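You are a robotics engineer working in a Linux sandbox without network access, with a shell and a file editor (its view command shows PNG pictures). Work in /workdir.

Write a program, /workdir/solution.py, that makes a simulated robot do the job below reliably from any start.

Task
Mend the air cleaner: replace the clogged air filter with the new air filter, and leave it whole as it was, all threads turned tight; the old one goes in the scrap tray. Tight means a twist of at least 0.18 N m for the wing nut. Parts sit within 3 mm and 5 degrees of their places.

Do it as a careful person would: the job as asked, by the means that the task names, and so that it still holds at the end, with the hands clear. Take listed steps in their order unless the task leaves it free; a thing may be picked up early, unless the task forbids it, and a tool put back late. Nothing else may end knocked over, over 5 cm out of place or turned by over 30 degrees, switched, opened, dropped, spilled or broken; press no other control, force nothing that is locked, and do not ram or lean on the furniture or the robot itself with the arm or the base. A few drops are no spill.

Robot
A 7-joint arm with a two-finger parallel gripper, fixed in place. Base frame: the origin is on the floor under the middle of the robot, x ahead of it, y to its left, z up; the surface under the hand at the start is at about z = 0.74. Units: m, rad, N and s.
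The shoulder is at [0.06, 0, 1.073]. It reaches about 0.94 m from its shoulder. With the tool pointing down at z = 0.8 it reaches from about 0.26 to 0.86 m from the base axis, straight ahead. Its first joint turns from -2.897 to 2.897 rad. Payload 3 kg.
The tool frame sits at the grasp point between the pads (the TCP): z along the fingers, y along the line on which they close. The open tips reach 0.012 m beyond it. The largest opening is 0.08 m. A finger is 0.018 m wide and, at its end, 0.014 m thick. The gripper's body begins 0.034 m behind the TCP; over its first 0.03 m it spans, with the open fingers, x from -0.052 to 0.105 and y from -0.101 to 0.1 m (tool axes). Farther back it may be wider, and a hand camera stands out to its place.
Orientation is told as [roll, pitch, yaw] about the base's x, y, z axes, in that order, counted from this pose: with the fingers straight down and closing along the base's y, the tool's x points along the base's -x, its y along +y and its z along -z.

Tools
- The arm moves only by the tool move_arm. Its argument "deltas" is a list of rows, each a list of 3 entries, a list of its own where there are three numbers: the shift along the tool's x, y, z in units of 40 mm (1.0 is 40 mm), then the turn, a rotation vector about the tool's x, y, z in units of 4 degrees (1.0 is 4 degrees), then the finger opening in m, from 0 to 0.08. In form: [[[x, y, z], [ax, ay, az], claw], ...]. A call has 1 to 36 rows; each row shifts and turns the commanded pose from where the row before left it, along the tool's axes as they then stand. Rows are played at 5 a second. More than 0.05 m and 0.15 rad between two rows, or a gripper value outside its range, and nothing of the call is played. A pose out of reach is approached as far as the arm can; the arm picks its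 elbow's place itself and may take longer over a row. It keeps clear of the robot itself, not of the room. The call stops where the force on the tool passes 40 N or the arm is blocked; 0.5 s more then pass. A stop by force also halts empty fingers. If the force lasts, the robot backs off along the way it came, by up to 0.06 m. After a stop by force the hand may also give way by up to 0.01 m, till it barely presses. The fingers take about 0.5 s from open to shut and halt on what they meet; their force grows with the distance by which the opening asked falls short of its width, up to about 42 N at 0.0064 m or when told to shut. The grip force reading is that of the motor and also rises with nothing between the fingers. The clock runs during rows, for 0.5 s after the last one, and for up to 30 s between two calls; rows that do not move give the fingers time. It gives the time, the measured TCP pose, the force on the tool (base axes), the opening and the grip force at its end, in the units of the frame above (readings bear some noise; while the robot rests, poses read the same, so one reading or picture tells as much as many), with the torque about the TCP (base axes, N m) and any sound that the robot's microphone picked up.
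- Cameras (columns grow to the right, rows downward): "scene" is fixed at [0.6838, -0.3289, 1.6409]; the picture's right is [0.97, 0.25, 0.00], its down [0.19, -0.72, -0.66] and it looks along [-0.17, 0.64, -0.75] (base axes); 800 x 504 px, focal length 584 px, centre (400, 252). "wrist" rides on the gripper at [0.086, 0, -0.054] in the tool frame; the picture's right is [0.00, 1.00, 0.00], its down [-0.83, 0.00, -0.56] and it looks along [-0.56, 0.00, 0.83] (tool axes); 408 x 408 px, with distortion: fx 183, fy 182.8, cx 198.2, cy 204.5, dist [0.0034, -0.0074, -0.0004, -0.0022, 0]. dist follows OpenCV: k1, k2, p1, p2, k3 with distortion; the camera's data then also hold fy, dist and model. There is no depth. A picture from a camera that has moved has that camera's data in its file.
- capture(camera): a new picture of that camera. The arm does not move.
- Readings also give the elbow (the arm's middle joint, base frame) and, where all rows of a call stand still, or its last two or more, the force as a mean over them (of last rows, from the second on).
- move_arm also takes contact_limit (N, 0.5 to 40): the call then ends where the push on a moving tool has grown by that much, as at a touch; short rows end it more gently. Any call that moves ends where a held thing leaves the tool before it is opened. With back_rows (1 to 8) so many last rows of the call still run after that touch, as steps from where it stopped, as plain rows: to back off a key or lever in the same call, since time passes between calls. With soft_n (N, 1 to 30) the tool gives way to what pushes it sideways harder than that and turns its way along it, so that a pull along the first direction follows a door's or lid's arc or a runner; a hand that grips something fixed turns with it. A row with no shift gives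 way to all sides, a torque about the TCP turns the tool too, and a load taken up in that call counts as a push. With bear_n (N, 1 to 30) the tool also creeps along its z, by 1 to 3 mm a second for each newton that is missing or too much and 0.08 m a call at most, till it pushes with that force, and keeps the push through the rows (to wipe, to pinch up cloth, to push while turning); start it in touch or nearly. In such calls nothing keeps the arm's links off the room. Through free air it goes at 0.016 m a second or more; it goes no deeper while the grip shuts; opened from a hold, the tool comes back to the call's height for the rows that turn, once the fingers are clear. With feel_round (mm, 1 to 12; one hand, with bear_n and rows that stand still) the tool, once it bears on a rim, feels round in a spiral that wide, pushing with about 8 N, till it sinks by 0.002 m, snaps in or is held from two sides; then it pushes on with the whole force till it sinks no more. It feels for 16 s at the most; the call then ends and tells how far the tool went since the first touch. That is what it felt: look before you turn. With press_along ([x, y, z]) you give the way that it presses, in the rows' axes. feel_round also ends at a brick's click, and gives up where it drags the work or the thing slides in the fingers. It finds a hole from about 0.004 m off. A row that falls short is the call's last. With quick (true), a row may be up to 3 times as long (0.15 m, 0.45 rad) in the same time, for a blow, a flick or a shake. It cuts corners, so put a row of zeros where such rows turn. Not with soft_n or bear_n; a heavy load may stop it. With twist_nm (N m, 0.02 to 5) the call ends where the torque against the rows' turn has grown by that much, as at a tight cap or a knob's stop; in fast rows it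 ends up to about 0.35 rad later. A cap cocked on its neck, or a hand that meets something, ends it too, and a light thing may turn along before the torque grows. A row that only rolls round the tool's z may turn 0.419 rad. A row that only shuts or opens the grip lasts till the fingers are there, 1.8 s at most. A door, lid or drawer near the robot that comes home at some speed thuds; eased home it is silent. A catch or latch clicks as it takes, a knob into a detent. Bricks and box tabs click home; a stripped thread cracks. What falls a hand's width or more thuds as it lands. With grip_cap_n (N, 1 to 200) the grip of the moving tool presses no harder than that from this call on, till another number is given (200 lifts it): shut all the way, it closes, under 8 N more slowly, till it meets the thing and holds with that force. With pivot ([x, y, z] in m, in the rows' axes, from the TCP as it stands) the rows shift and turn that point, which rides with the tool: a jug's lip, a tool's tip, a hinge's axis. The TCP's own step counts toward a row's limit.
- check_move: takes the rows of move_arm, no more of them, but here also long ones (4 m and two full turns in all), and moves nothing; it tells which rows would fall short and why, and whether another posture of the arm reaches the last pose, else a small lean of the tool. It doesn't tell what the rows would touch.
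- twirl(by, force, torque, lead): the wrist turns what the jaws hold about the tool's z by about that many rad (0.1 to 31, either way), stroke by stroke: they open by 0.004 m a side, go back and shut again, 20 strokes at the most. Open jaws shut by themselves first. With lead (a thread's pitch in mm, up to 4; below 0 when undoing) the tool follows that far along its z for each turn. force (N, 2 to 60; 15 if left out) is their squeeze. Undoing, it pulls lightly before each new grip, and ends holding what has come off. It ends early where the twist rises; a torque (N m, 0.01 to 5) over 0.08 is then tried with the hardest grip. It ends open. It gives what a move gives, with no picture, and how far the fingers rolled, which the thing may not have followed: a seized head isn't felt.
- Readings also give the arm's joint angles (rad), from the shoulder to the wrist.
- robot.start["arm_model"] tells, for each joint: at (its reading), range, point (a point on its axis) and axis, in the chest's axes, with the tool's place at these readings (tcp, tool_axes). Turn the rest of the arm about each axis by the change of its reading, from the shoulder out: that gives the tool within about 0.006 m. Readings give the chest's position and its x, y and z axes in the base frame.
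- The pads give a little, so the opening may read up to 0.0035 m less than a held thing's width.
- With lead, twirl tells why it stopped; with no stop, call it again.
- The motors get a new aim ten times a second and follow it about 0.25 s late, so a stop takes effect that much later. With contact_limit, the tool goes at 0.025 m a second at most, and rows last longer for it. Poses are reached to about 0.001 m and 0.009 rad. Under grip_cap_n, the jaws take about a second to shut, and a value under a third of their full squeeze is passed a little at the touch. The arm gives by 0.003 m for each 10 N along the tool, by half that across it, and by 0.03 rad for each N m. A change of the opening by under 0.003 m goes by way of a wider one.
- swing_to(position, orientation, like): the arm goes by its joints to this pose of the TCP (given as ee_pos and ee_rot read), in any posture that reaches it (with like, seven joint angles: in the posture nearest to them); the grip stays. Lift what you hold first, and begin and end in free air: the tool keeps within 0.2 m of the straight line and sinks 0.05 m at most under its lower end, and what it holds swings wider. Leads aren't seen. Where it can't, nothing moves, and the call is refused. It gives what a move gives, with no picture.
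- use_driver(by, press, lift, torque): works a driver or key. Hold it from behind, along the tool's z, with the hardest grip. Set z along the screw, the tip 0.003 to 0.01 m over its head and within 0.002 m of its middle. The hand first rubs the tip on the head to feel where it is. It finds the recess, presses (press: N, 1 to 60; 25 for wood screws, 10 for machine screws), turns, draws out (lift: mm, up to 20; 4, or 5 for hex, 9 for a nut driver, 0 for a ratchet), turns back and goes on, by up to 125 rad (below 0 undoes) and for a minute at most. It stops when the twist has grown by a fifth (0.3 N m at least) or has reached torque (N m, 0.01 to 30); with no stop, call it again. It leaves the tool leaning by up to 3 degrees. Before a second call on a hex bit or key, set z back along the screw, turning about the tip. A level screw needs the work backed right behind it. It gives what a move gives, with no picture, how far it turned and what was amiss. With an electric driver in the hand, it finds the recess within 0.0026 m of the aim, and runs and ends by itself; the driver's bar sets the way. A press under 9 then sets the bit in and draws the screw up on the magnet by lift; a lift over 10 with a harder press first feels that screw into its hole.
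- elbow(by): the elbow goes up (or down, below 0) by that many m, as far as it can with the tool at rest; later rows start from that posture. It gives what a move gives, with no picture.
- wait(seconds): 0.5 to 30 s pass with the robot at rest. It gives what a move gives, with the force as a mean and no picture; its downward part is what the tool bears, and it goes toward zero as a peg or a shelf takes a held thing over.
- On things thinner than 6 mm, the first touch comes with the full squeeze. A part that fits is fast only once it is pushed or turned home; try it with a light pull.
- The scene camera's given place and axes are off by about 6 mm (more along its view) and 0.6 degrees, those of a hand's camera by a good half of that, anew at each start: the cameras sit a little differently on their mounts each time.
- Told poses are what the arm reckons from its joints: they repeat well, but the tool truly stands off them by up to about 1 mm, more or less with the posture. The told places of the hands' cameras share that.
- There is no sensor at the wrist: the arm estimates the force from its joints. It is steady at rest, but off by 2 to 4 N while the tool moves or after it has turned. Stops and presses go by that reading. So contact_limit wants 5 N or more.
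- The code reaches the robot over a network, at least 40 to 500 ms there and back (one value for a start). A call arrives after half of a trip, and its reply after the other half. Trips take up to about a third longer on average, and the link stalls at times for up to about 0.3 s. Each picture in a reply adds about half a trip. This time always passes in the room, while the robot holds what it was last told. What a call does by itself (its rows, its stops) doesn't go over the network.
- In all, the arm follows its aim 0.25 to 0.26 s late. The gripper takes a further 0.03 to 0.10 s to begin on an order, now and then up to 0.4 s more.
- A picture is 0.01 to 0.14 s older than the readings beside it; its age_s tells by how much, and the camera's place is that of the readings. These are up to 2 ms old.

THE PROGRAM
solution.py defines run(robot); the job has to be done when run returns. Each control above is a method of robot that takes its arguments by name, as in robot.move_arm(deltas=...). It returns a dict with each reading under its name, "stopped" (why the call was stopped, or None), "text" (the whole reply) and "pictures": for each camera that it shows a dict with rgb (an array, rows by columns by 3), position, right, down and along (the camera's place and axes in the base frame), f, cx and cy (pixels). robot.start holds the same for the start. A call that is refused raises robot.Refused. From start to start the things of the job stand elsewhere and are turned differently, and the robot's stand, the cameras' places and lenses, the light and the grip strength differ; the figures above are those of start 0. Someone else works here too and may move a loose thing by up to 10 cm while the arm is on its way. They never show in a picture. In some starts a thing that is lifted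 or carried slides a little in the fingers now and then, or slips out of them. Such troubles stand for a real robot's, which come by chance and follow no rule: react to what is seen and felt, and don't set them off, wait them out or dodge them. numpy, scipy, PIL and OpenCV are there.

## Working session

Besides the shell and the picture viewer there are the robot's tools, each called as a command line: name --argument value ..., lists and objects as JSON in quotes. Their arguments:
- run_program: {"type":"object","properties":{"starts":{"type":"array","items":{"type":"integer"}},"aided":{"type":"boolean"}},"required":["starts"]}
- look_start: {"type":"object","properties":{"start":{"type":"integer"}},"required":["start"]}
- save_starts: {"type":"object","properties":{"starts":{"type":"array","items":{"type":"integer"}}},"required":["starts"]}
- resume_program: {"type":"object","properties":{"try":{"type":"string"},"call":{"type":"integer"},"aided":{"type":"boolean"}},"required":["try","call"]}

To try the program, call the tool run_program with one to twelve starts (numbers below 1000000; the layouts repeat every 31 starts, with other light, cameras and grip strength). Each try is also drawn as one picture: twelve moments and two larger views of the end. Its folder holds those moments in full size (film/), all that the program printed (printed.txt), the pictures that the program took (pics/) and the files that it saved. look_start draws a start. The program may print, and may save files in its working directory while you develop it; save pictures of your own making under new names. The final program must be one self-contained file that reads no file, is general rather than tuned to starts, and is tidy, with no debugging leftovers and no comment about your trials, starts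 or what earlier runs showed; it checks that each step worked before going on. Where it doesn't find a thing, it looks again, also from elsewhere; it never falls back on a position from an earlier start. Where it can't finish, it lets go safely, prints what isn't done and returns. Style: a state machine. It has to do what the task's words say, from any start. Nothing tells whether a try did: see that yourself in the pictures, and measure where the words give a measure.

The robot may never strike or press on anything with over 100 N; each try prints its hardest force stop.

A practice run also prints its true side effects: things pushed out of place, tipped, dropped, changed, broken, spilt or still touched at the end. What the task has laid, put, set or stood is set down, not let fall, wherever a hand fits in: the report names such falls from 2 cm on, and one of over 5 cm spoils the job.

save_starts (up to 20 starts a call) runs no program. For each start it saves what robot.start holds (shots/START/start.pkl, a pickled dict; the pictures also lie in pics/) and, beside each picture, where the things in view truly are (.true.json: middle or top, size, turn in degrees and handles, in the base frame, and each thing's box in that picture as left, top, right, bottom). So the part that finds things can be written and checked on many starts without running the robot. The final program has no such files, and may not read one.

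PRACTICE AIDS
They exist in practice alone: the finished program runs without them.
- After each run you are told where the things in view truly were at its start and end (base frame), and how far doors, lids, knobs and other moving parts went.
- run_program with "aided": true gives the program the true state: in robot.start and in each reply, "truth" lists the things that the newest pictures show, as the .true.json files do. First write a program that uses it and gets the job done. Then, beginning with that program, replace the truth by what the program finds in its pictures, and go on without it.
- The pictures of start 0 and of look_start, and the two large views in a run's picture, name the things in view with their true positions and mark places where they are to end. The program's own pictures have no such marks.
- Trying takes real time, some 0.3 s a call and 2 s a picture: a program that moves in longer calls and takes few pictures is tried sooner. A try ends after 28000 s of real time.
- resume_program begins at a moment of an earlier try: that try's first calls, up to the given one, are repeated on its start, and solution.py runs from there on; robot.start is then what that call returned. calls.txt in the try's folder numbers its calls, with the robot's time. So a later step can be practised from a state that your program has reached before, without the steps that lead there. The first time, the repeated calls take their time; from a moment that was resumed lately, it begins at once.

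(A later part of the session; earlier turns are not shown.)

View /workdir/dev/ov0.png

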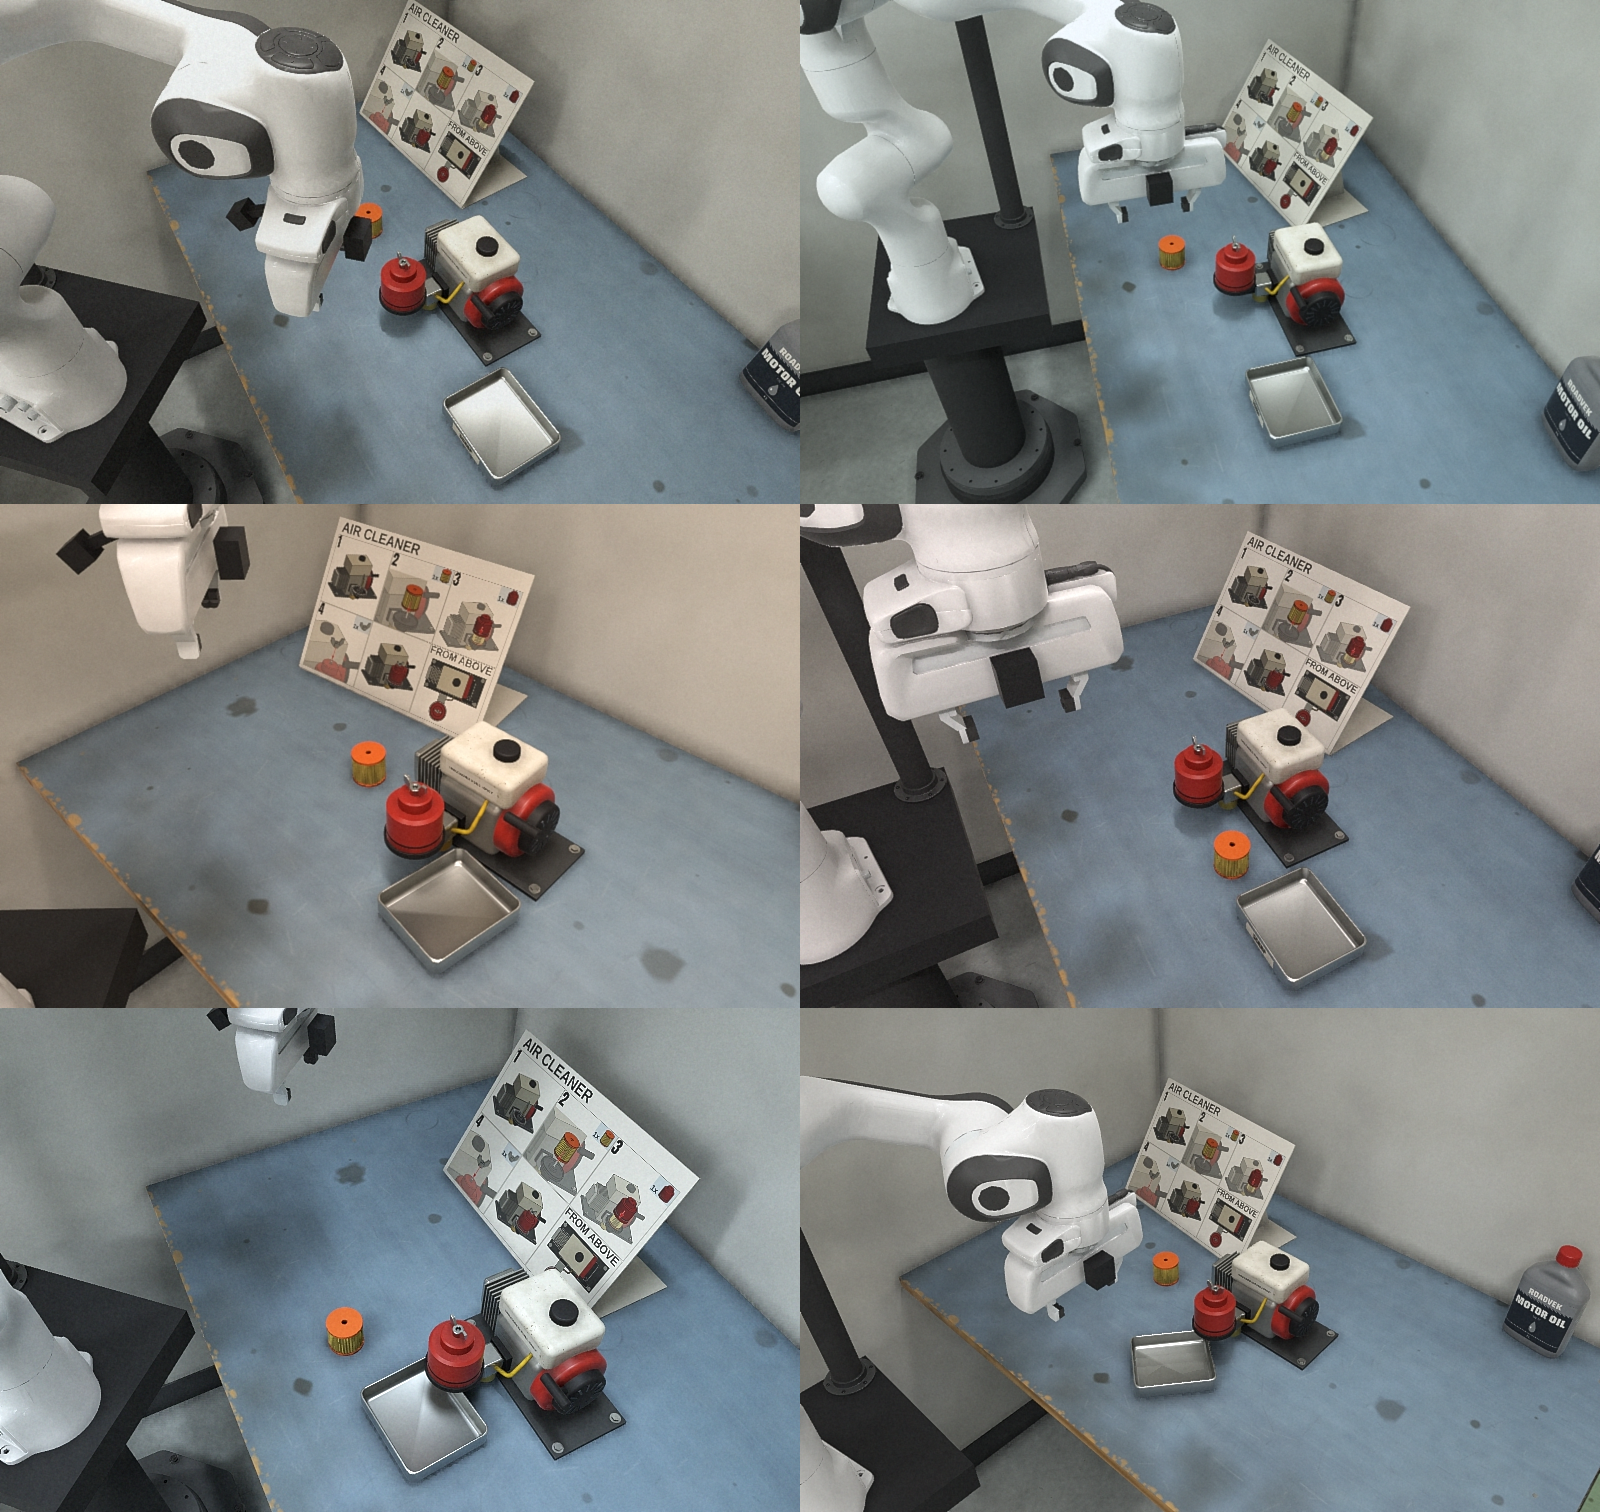

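View /workdir/dev/ov1.png

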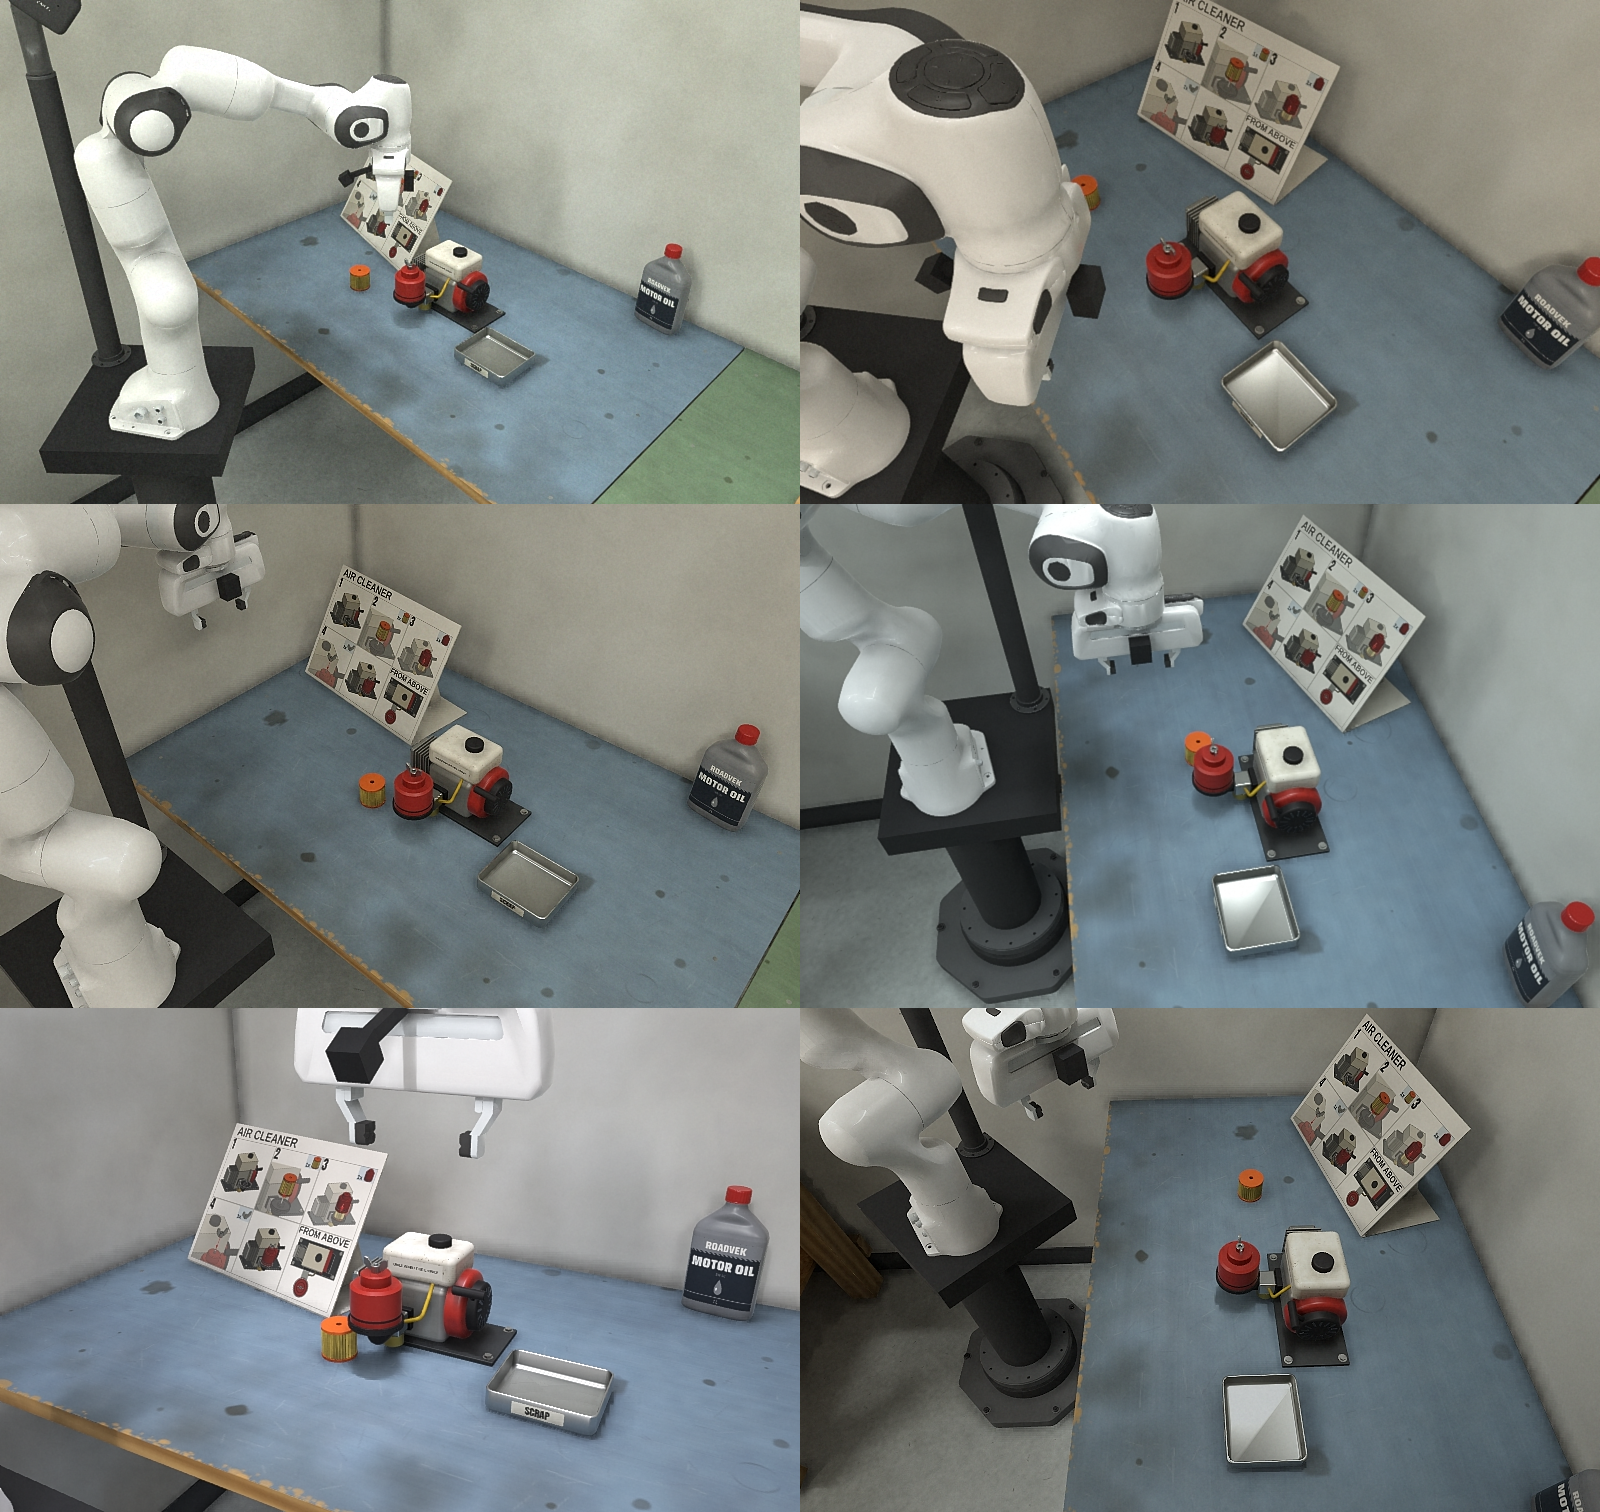

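View /workdir/dev/ov2.png

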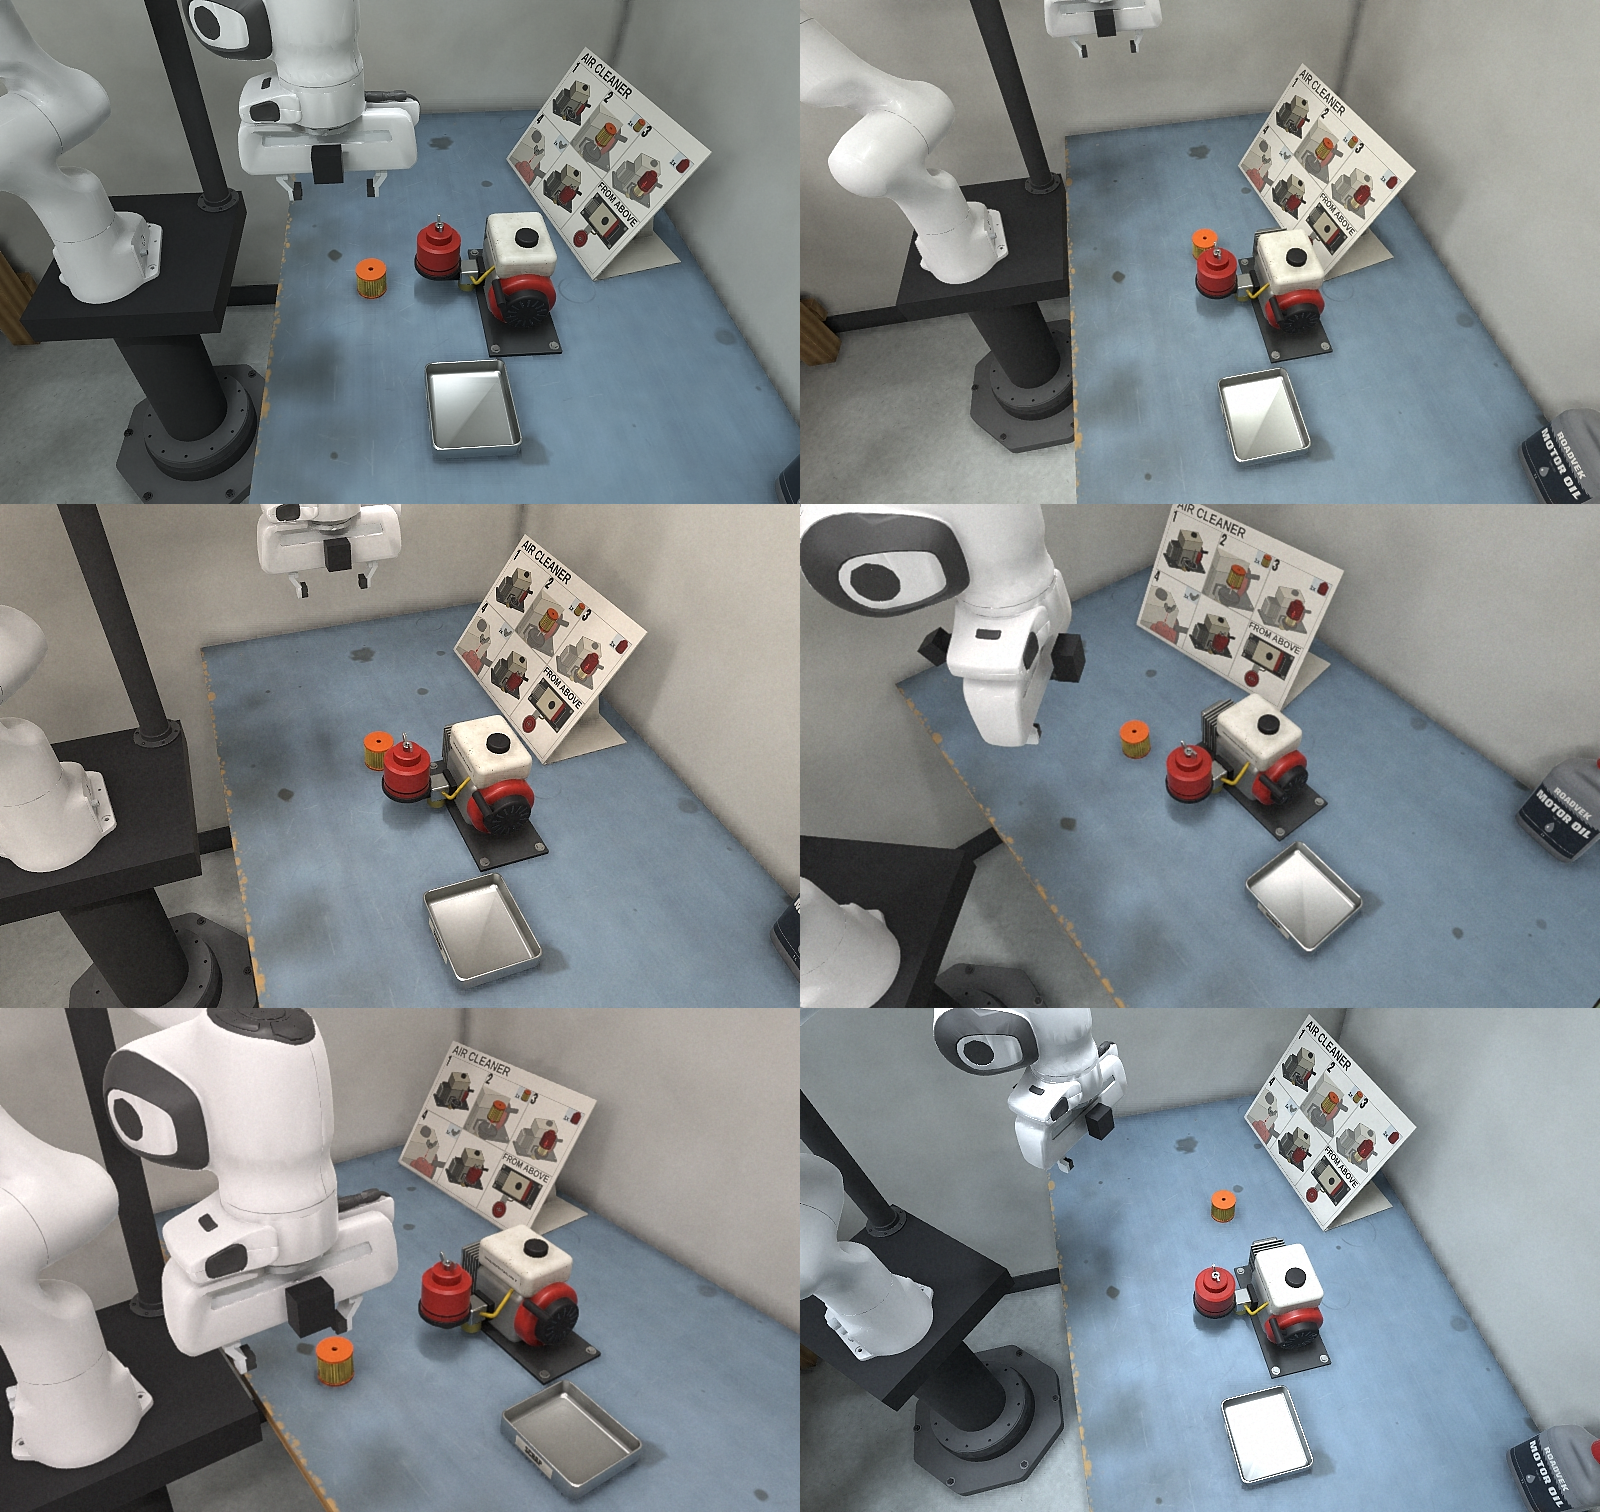

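View /workdir/dev/ov3.png

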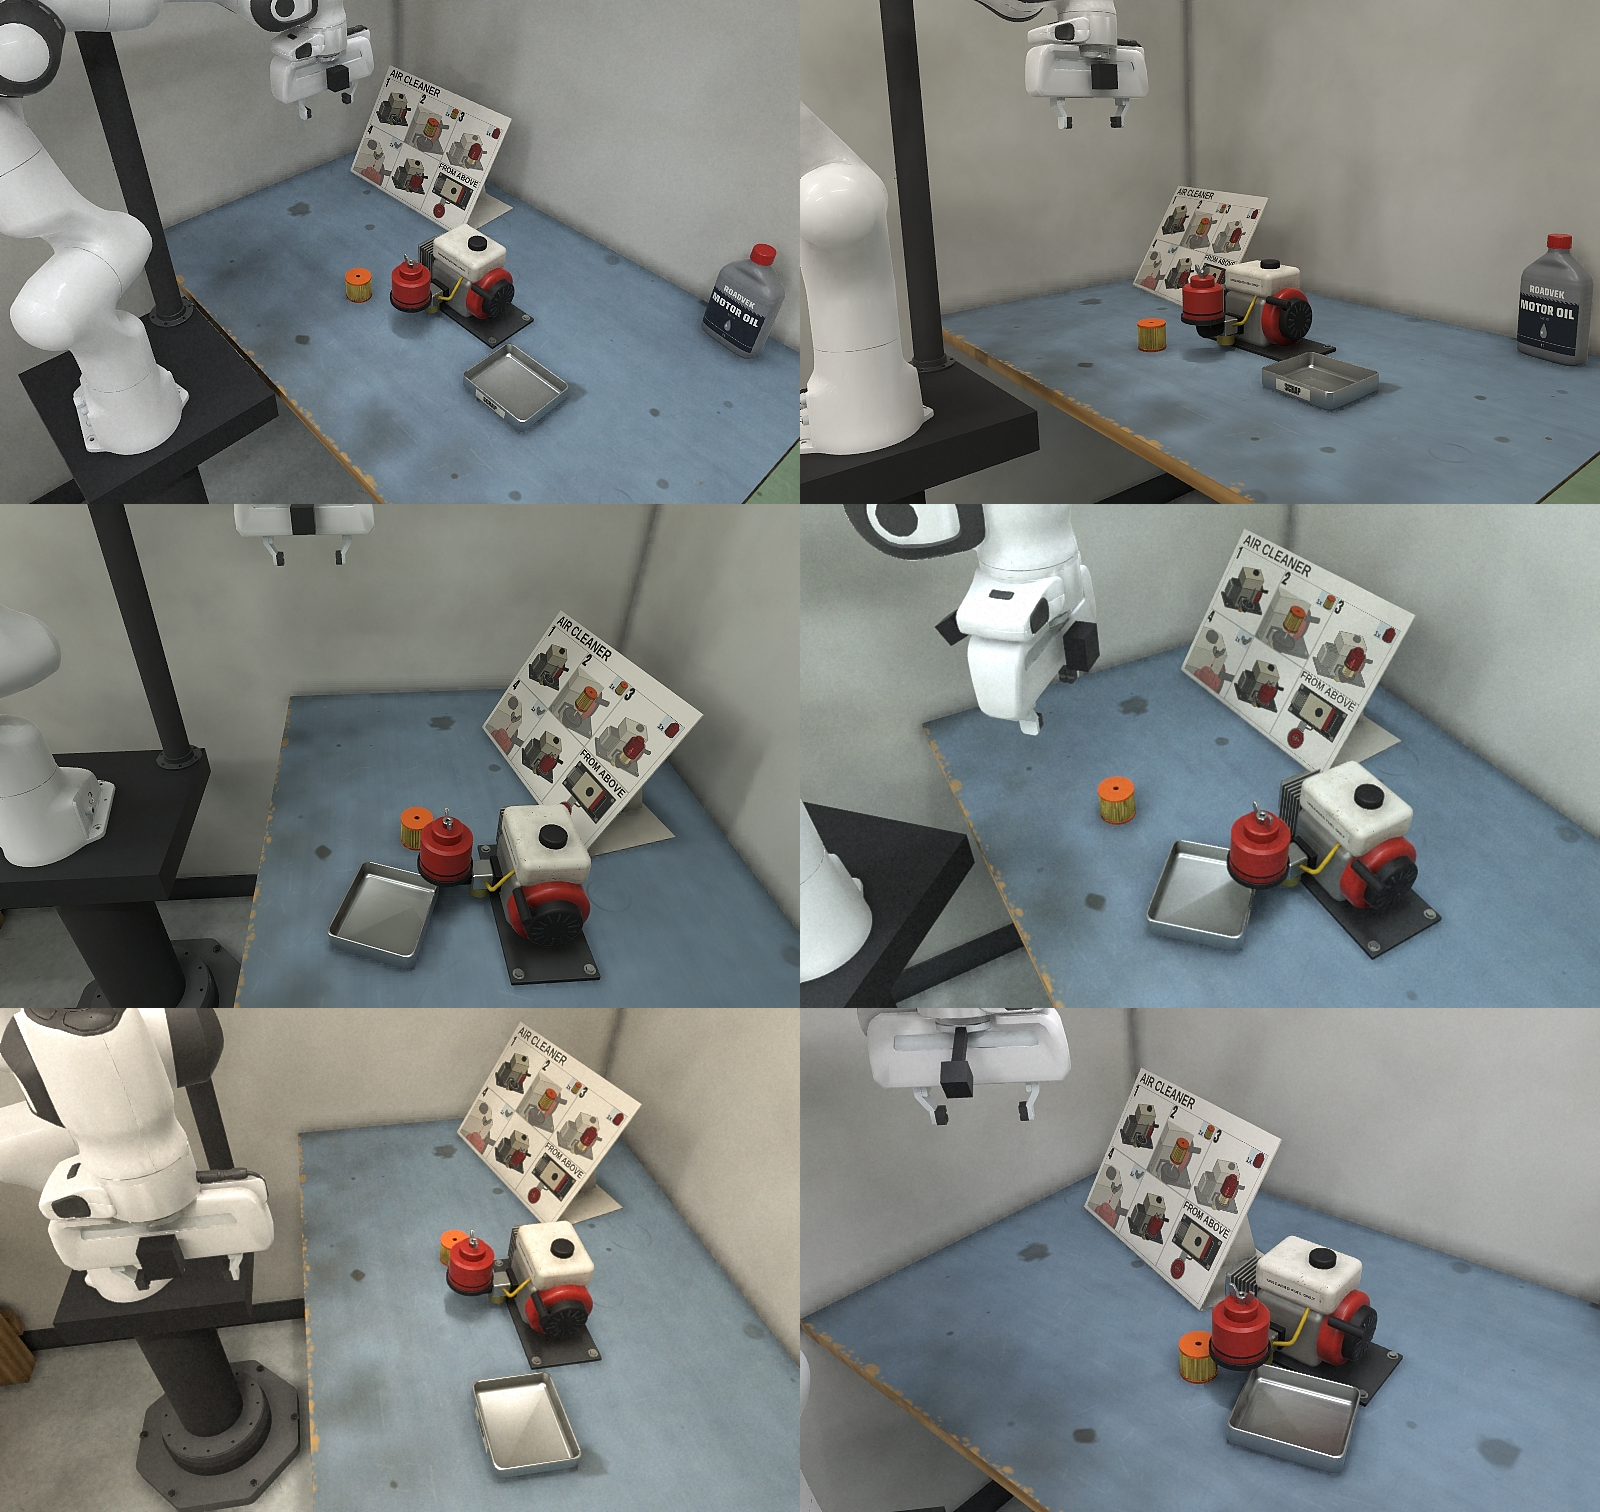

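View /workdir/dev/ov4.png

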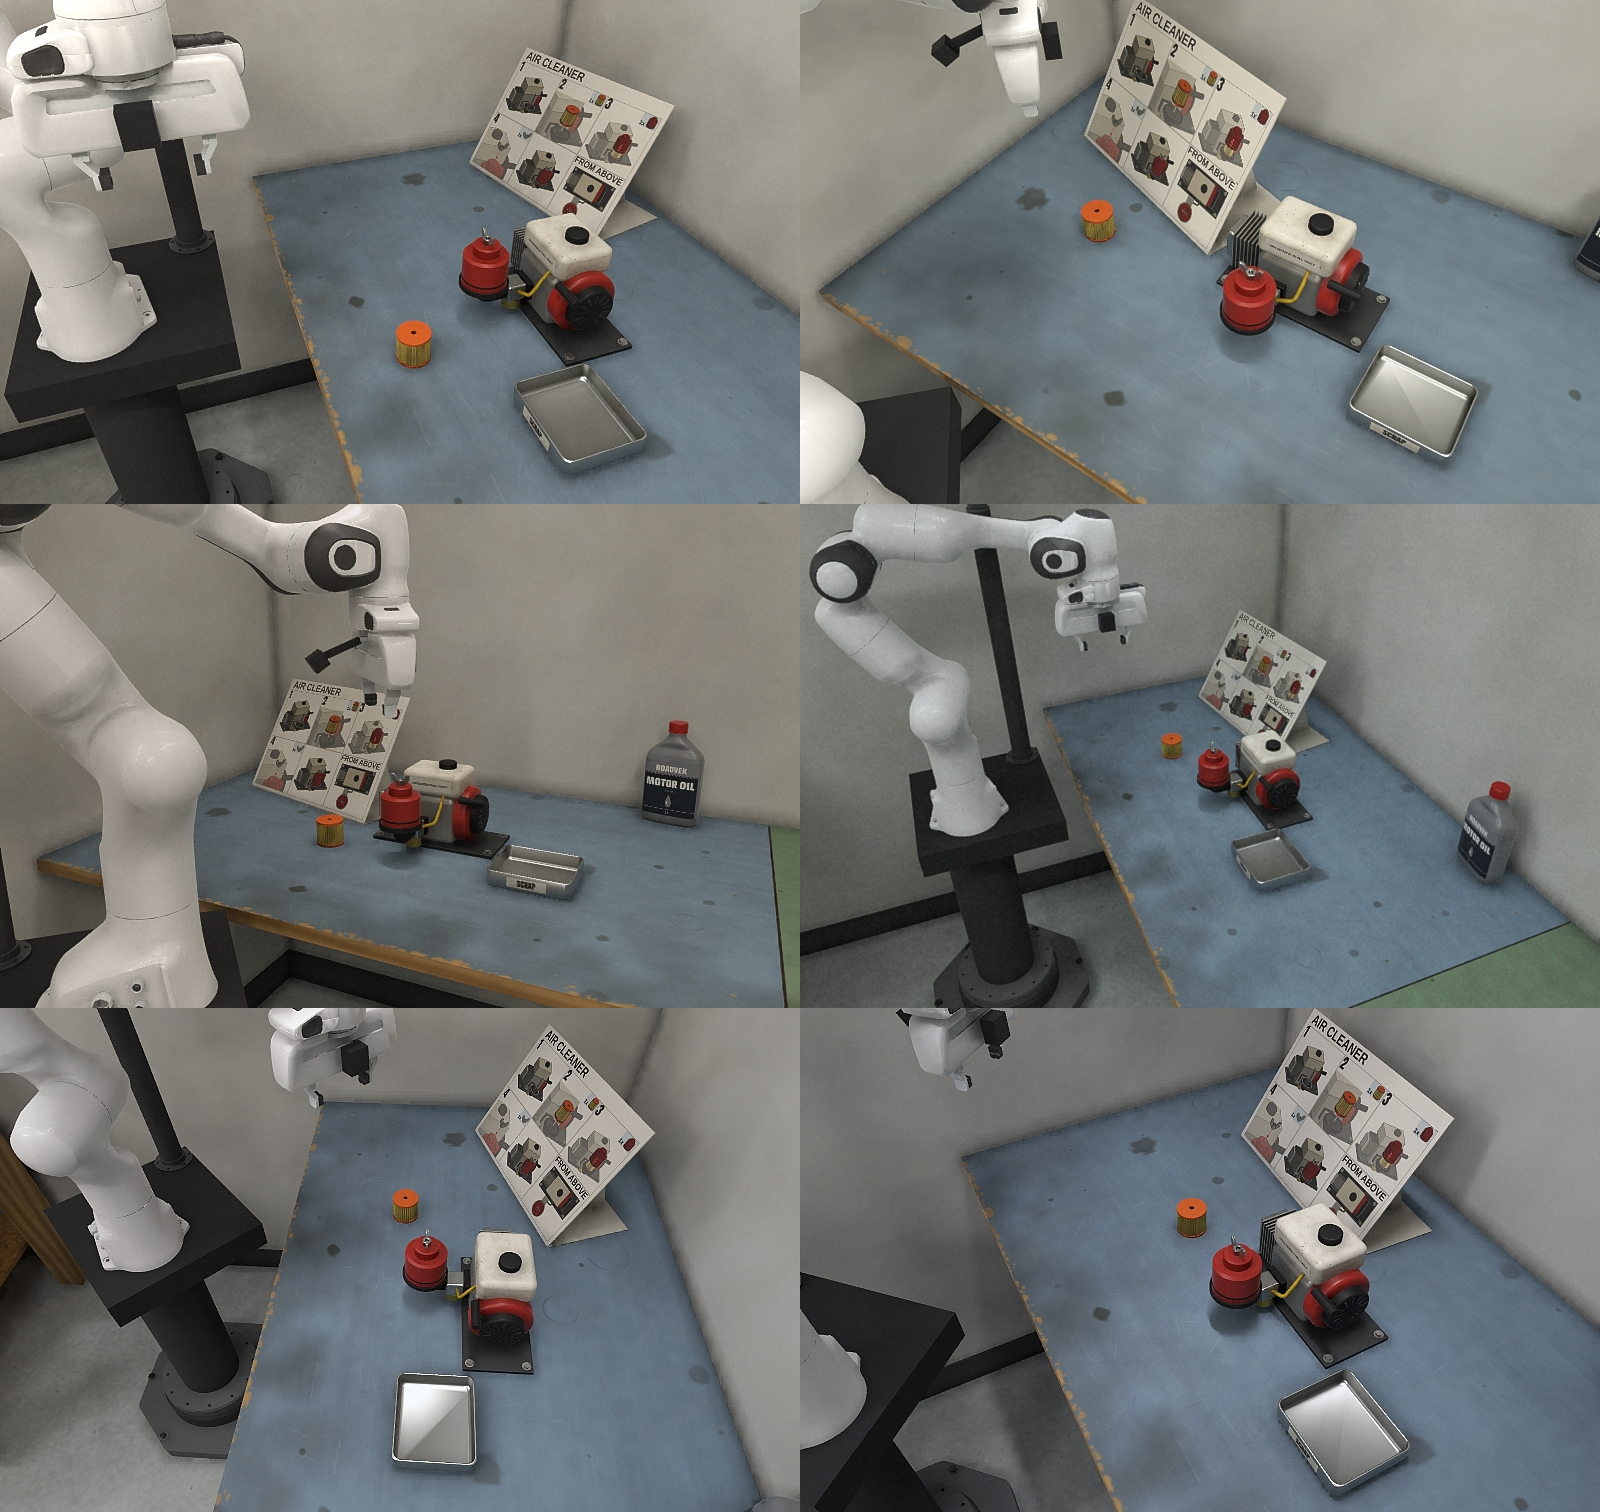

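```bash
cd /workdir; python3 -c "
import pickle
from PIL import Image
def g(s,c='scene'): return Image.fromarray(pickle.load(open(f'shots/{s}/start.pkl','rb'))['pictures'][c]['rgb'])
im=Image.new('RGB',(1900,1200))
im.paste(g(4).crop((430,10,740,310)).resize((1240,1200),Image.LANCZOS),(0,0))
im.paste(g(10).crop((315,240,425,360)).resize((660,720),Image.LANCZOS),(1240,0))
im.paste(g(25).crop((400,255,510,335)).resize((660,480),Image.LANCZOS),(1240,720))
im.save('dev/a.png')
im=Image.new('RGB',(408*5,408*3))
for s in range(15): im.paste(g(s,'wrist'),(s%5*408,s//5*408))
im.save('dev/b.png')
"
```

```text
(no output)
```

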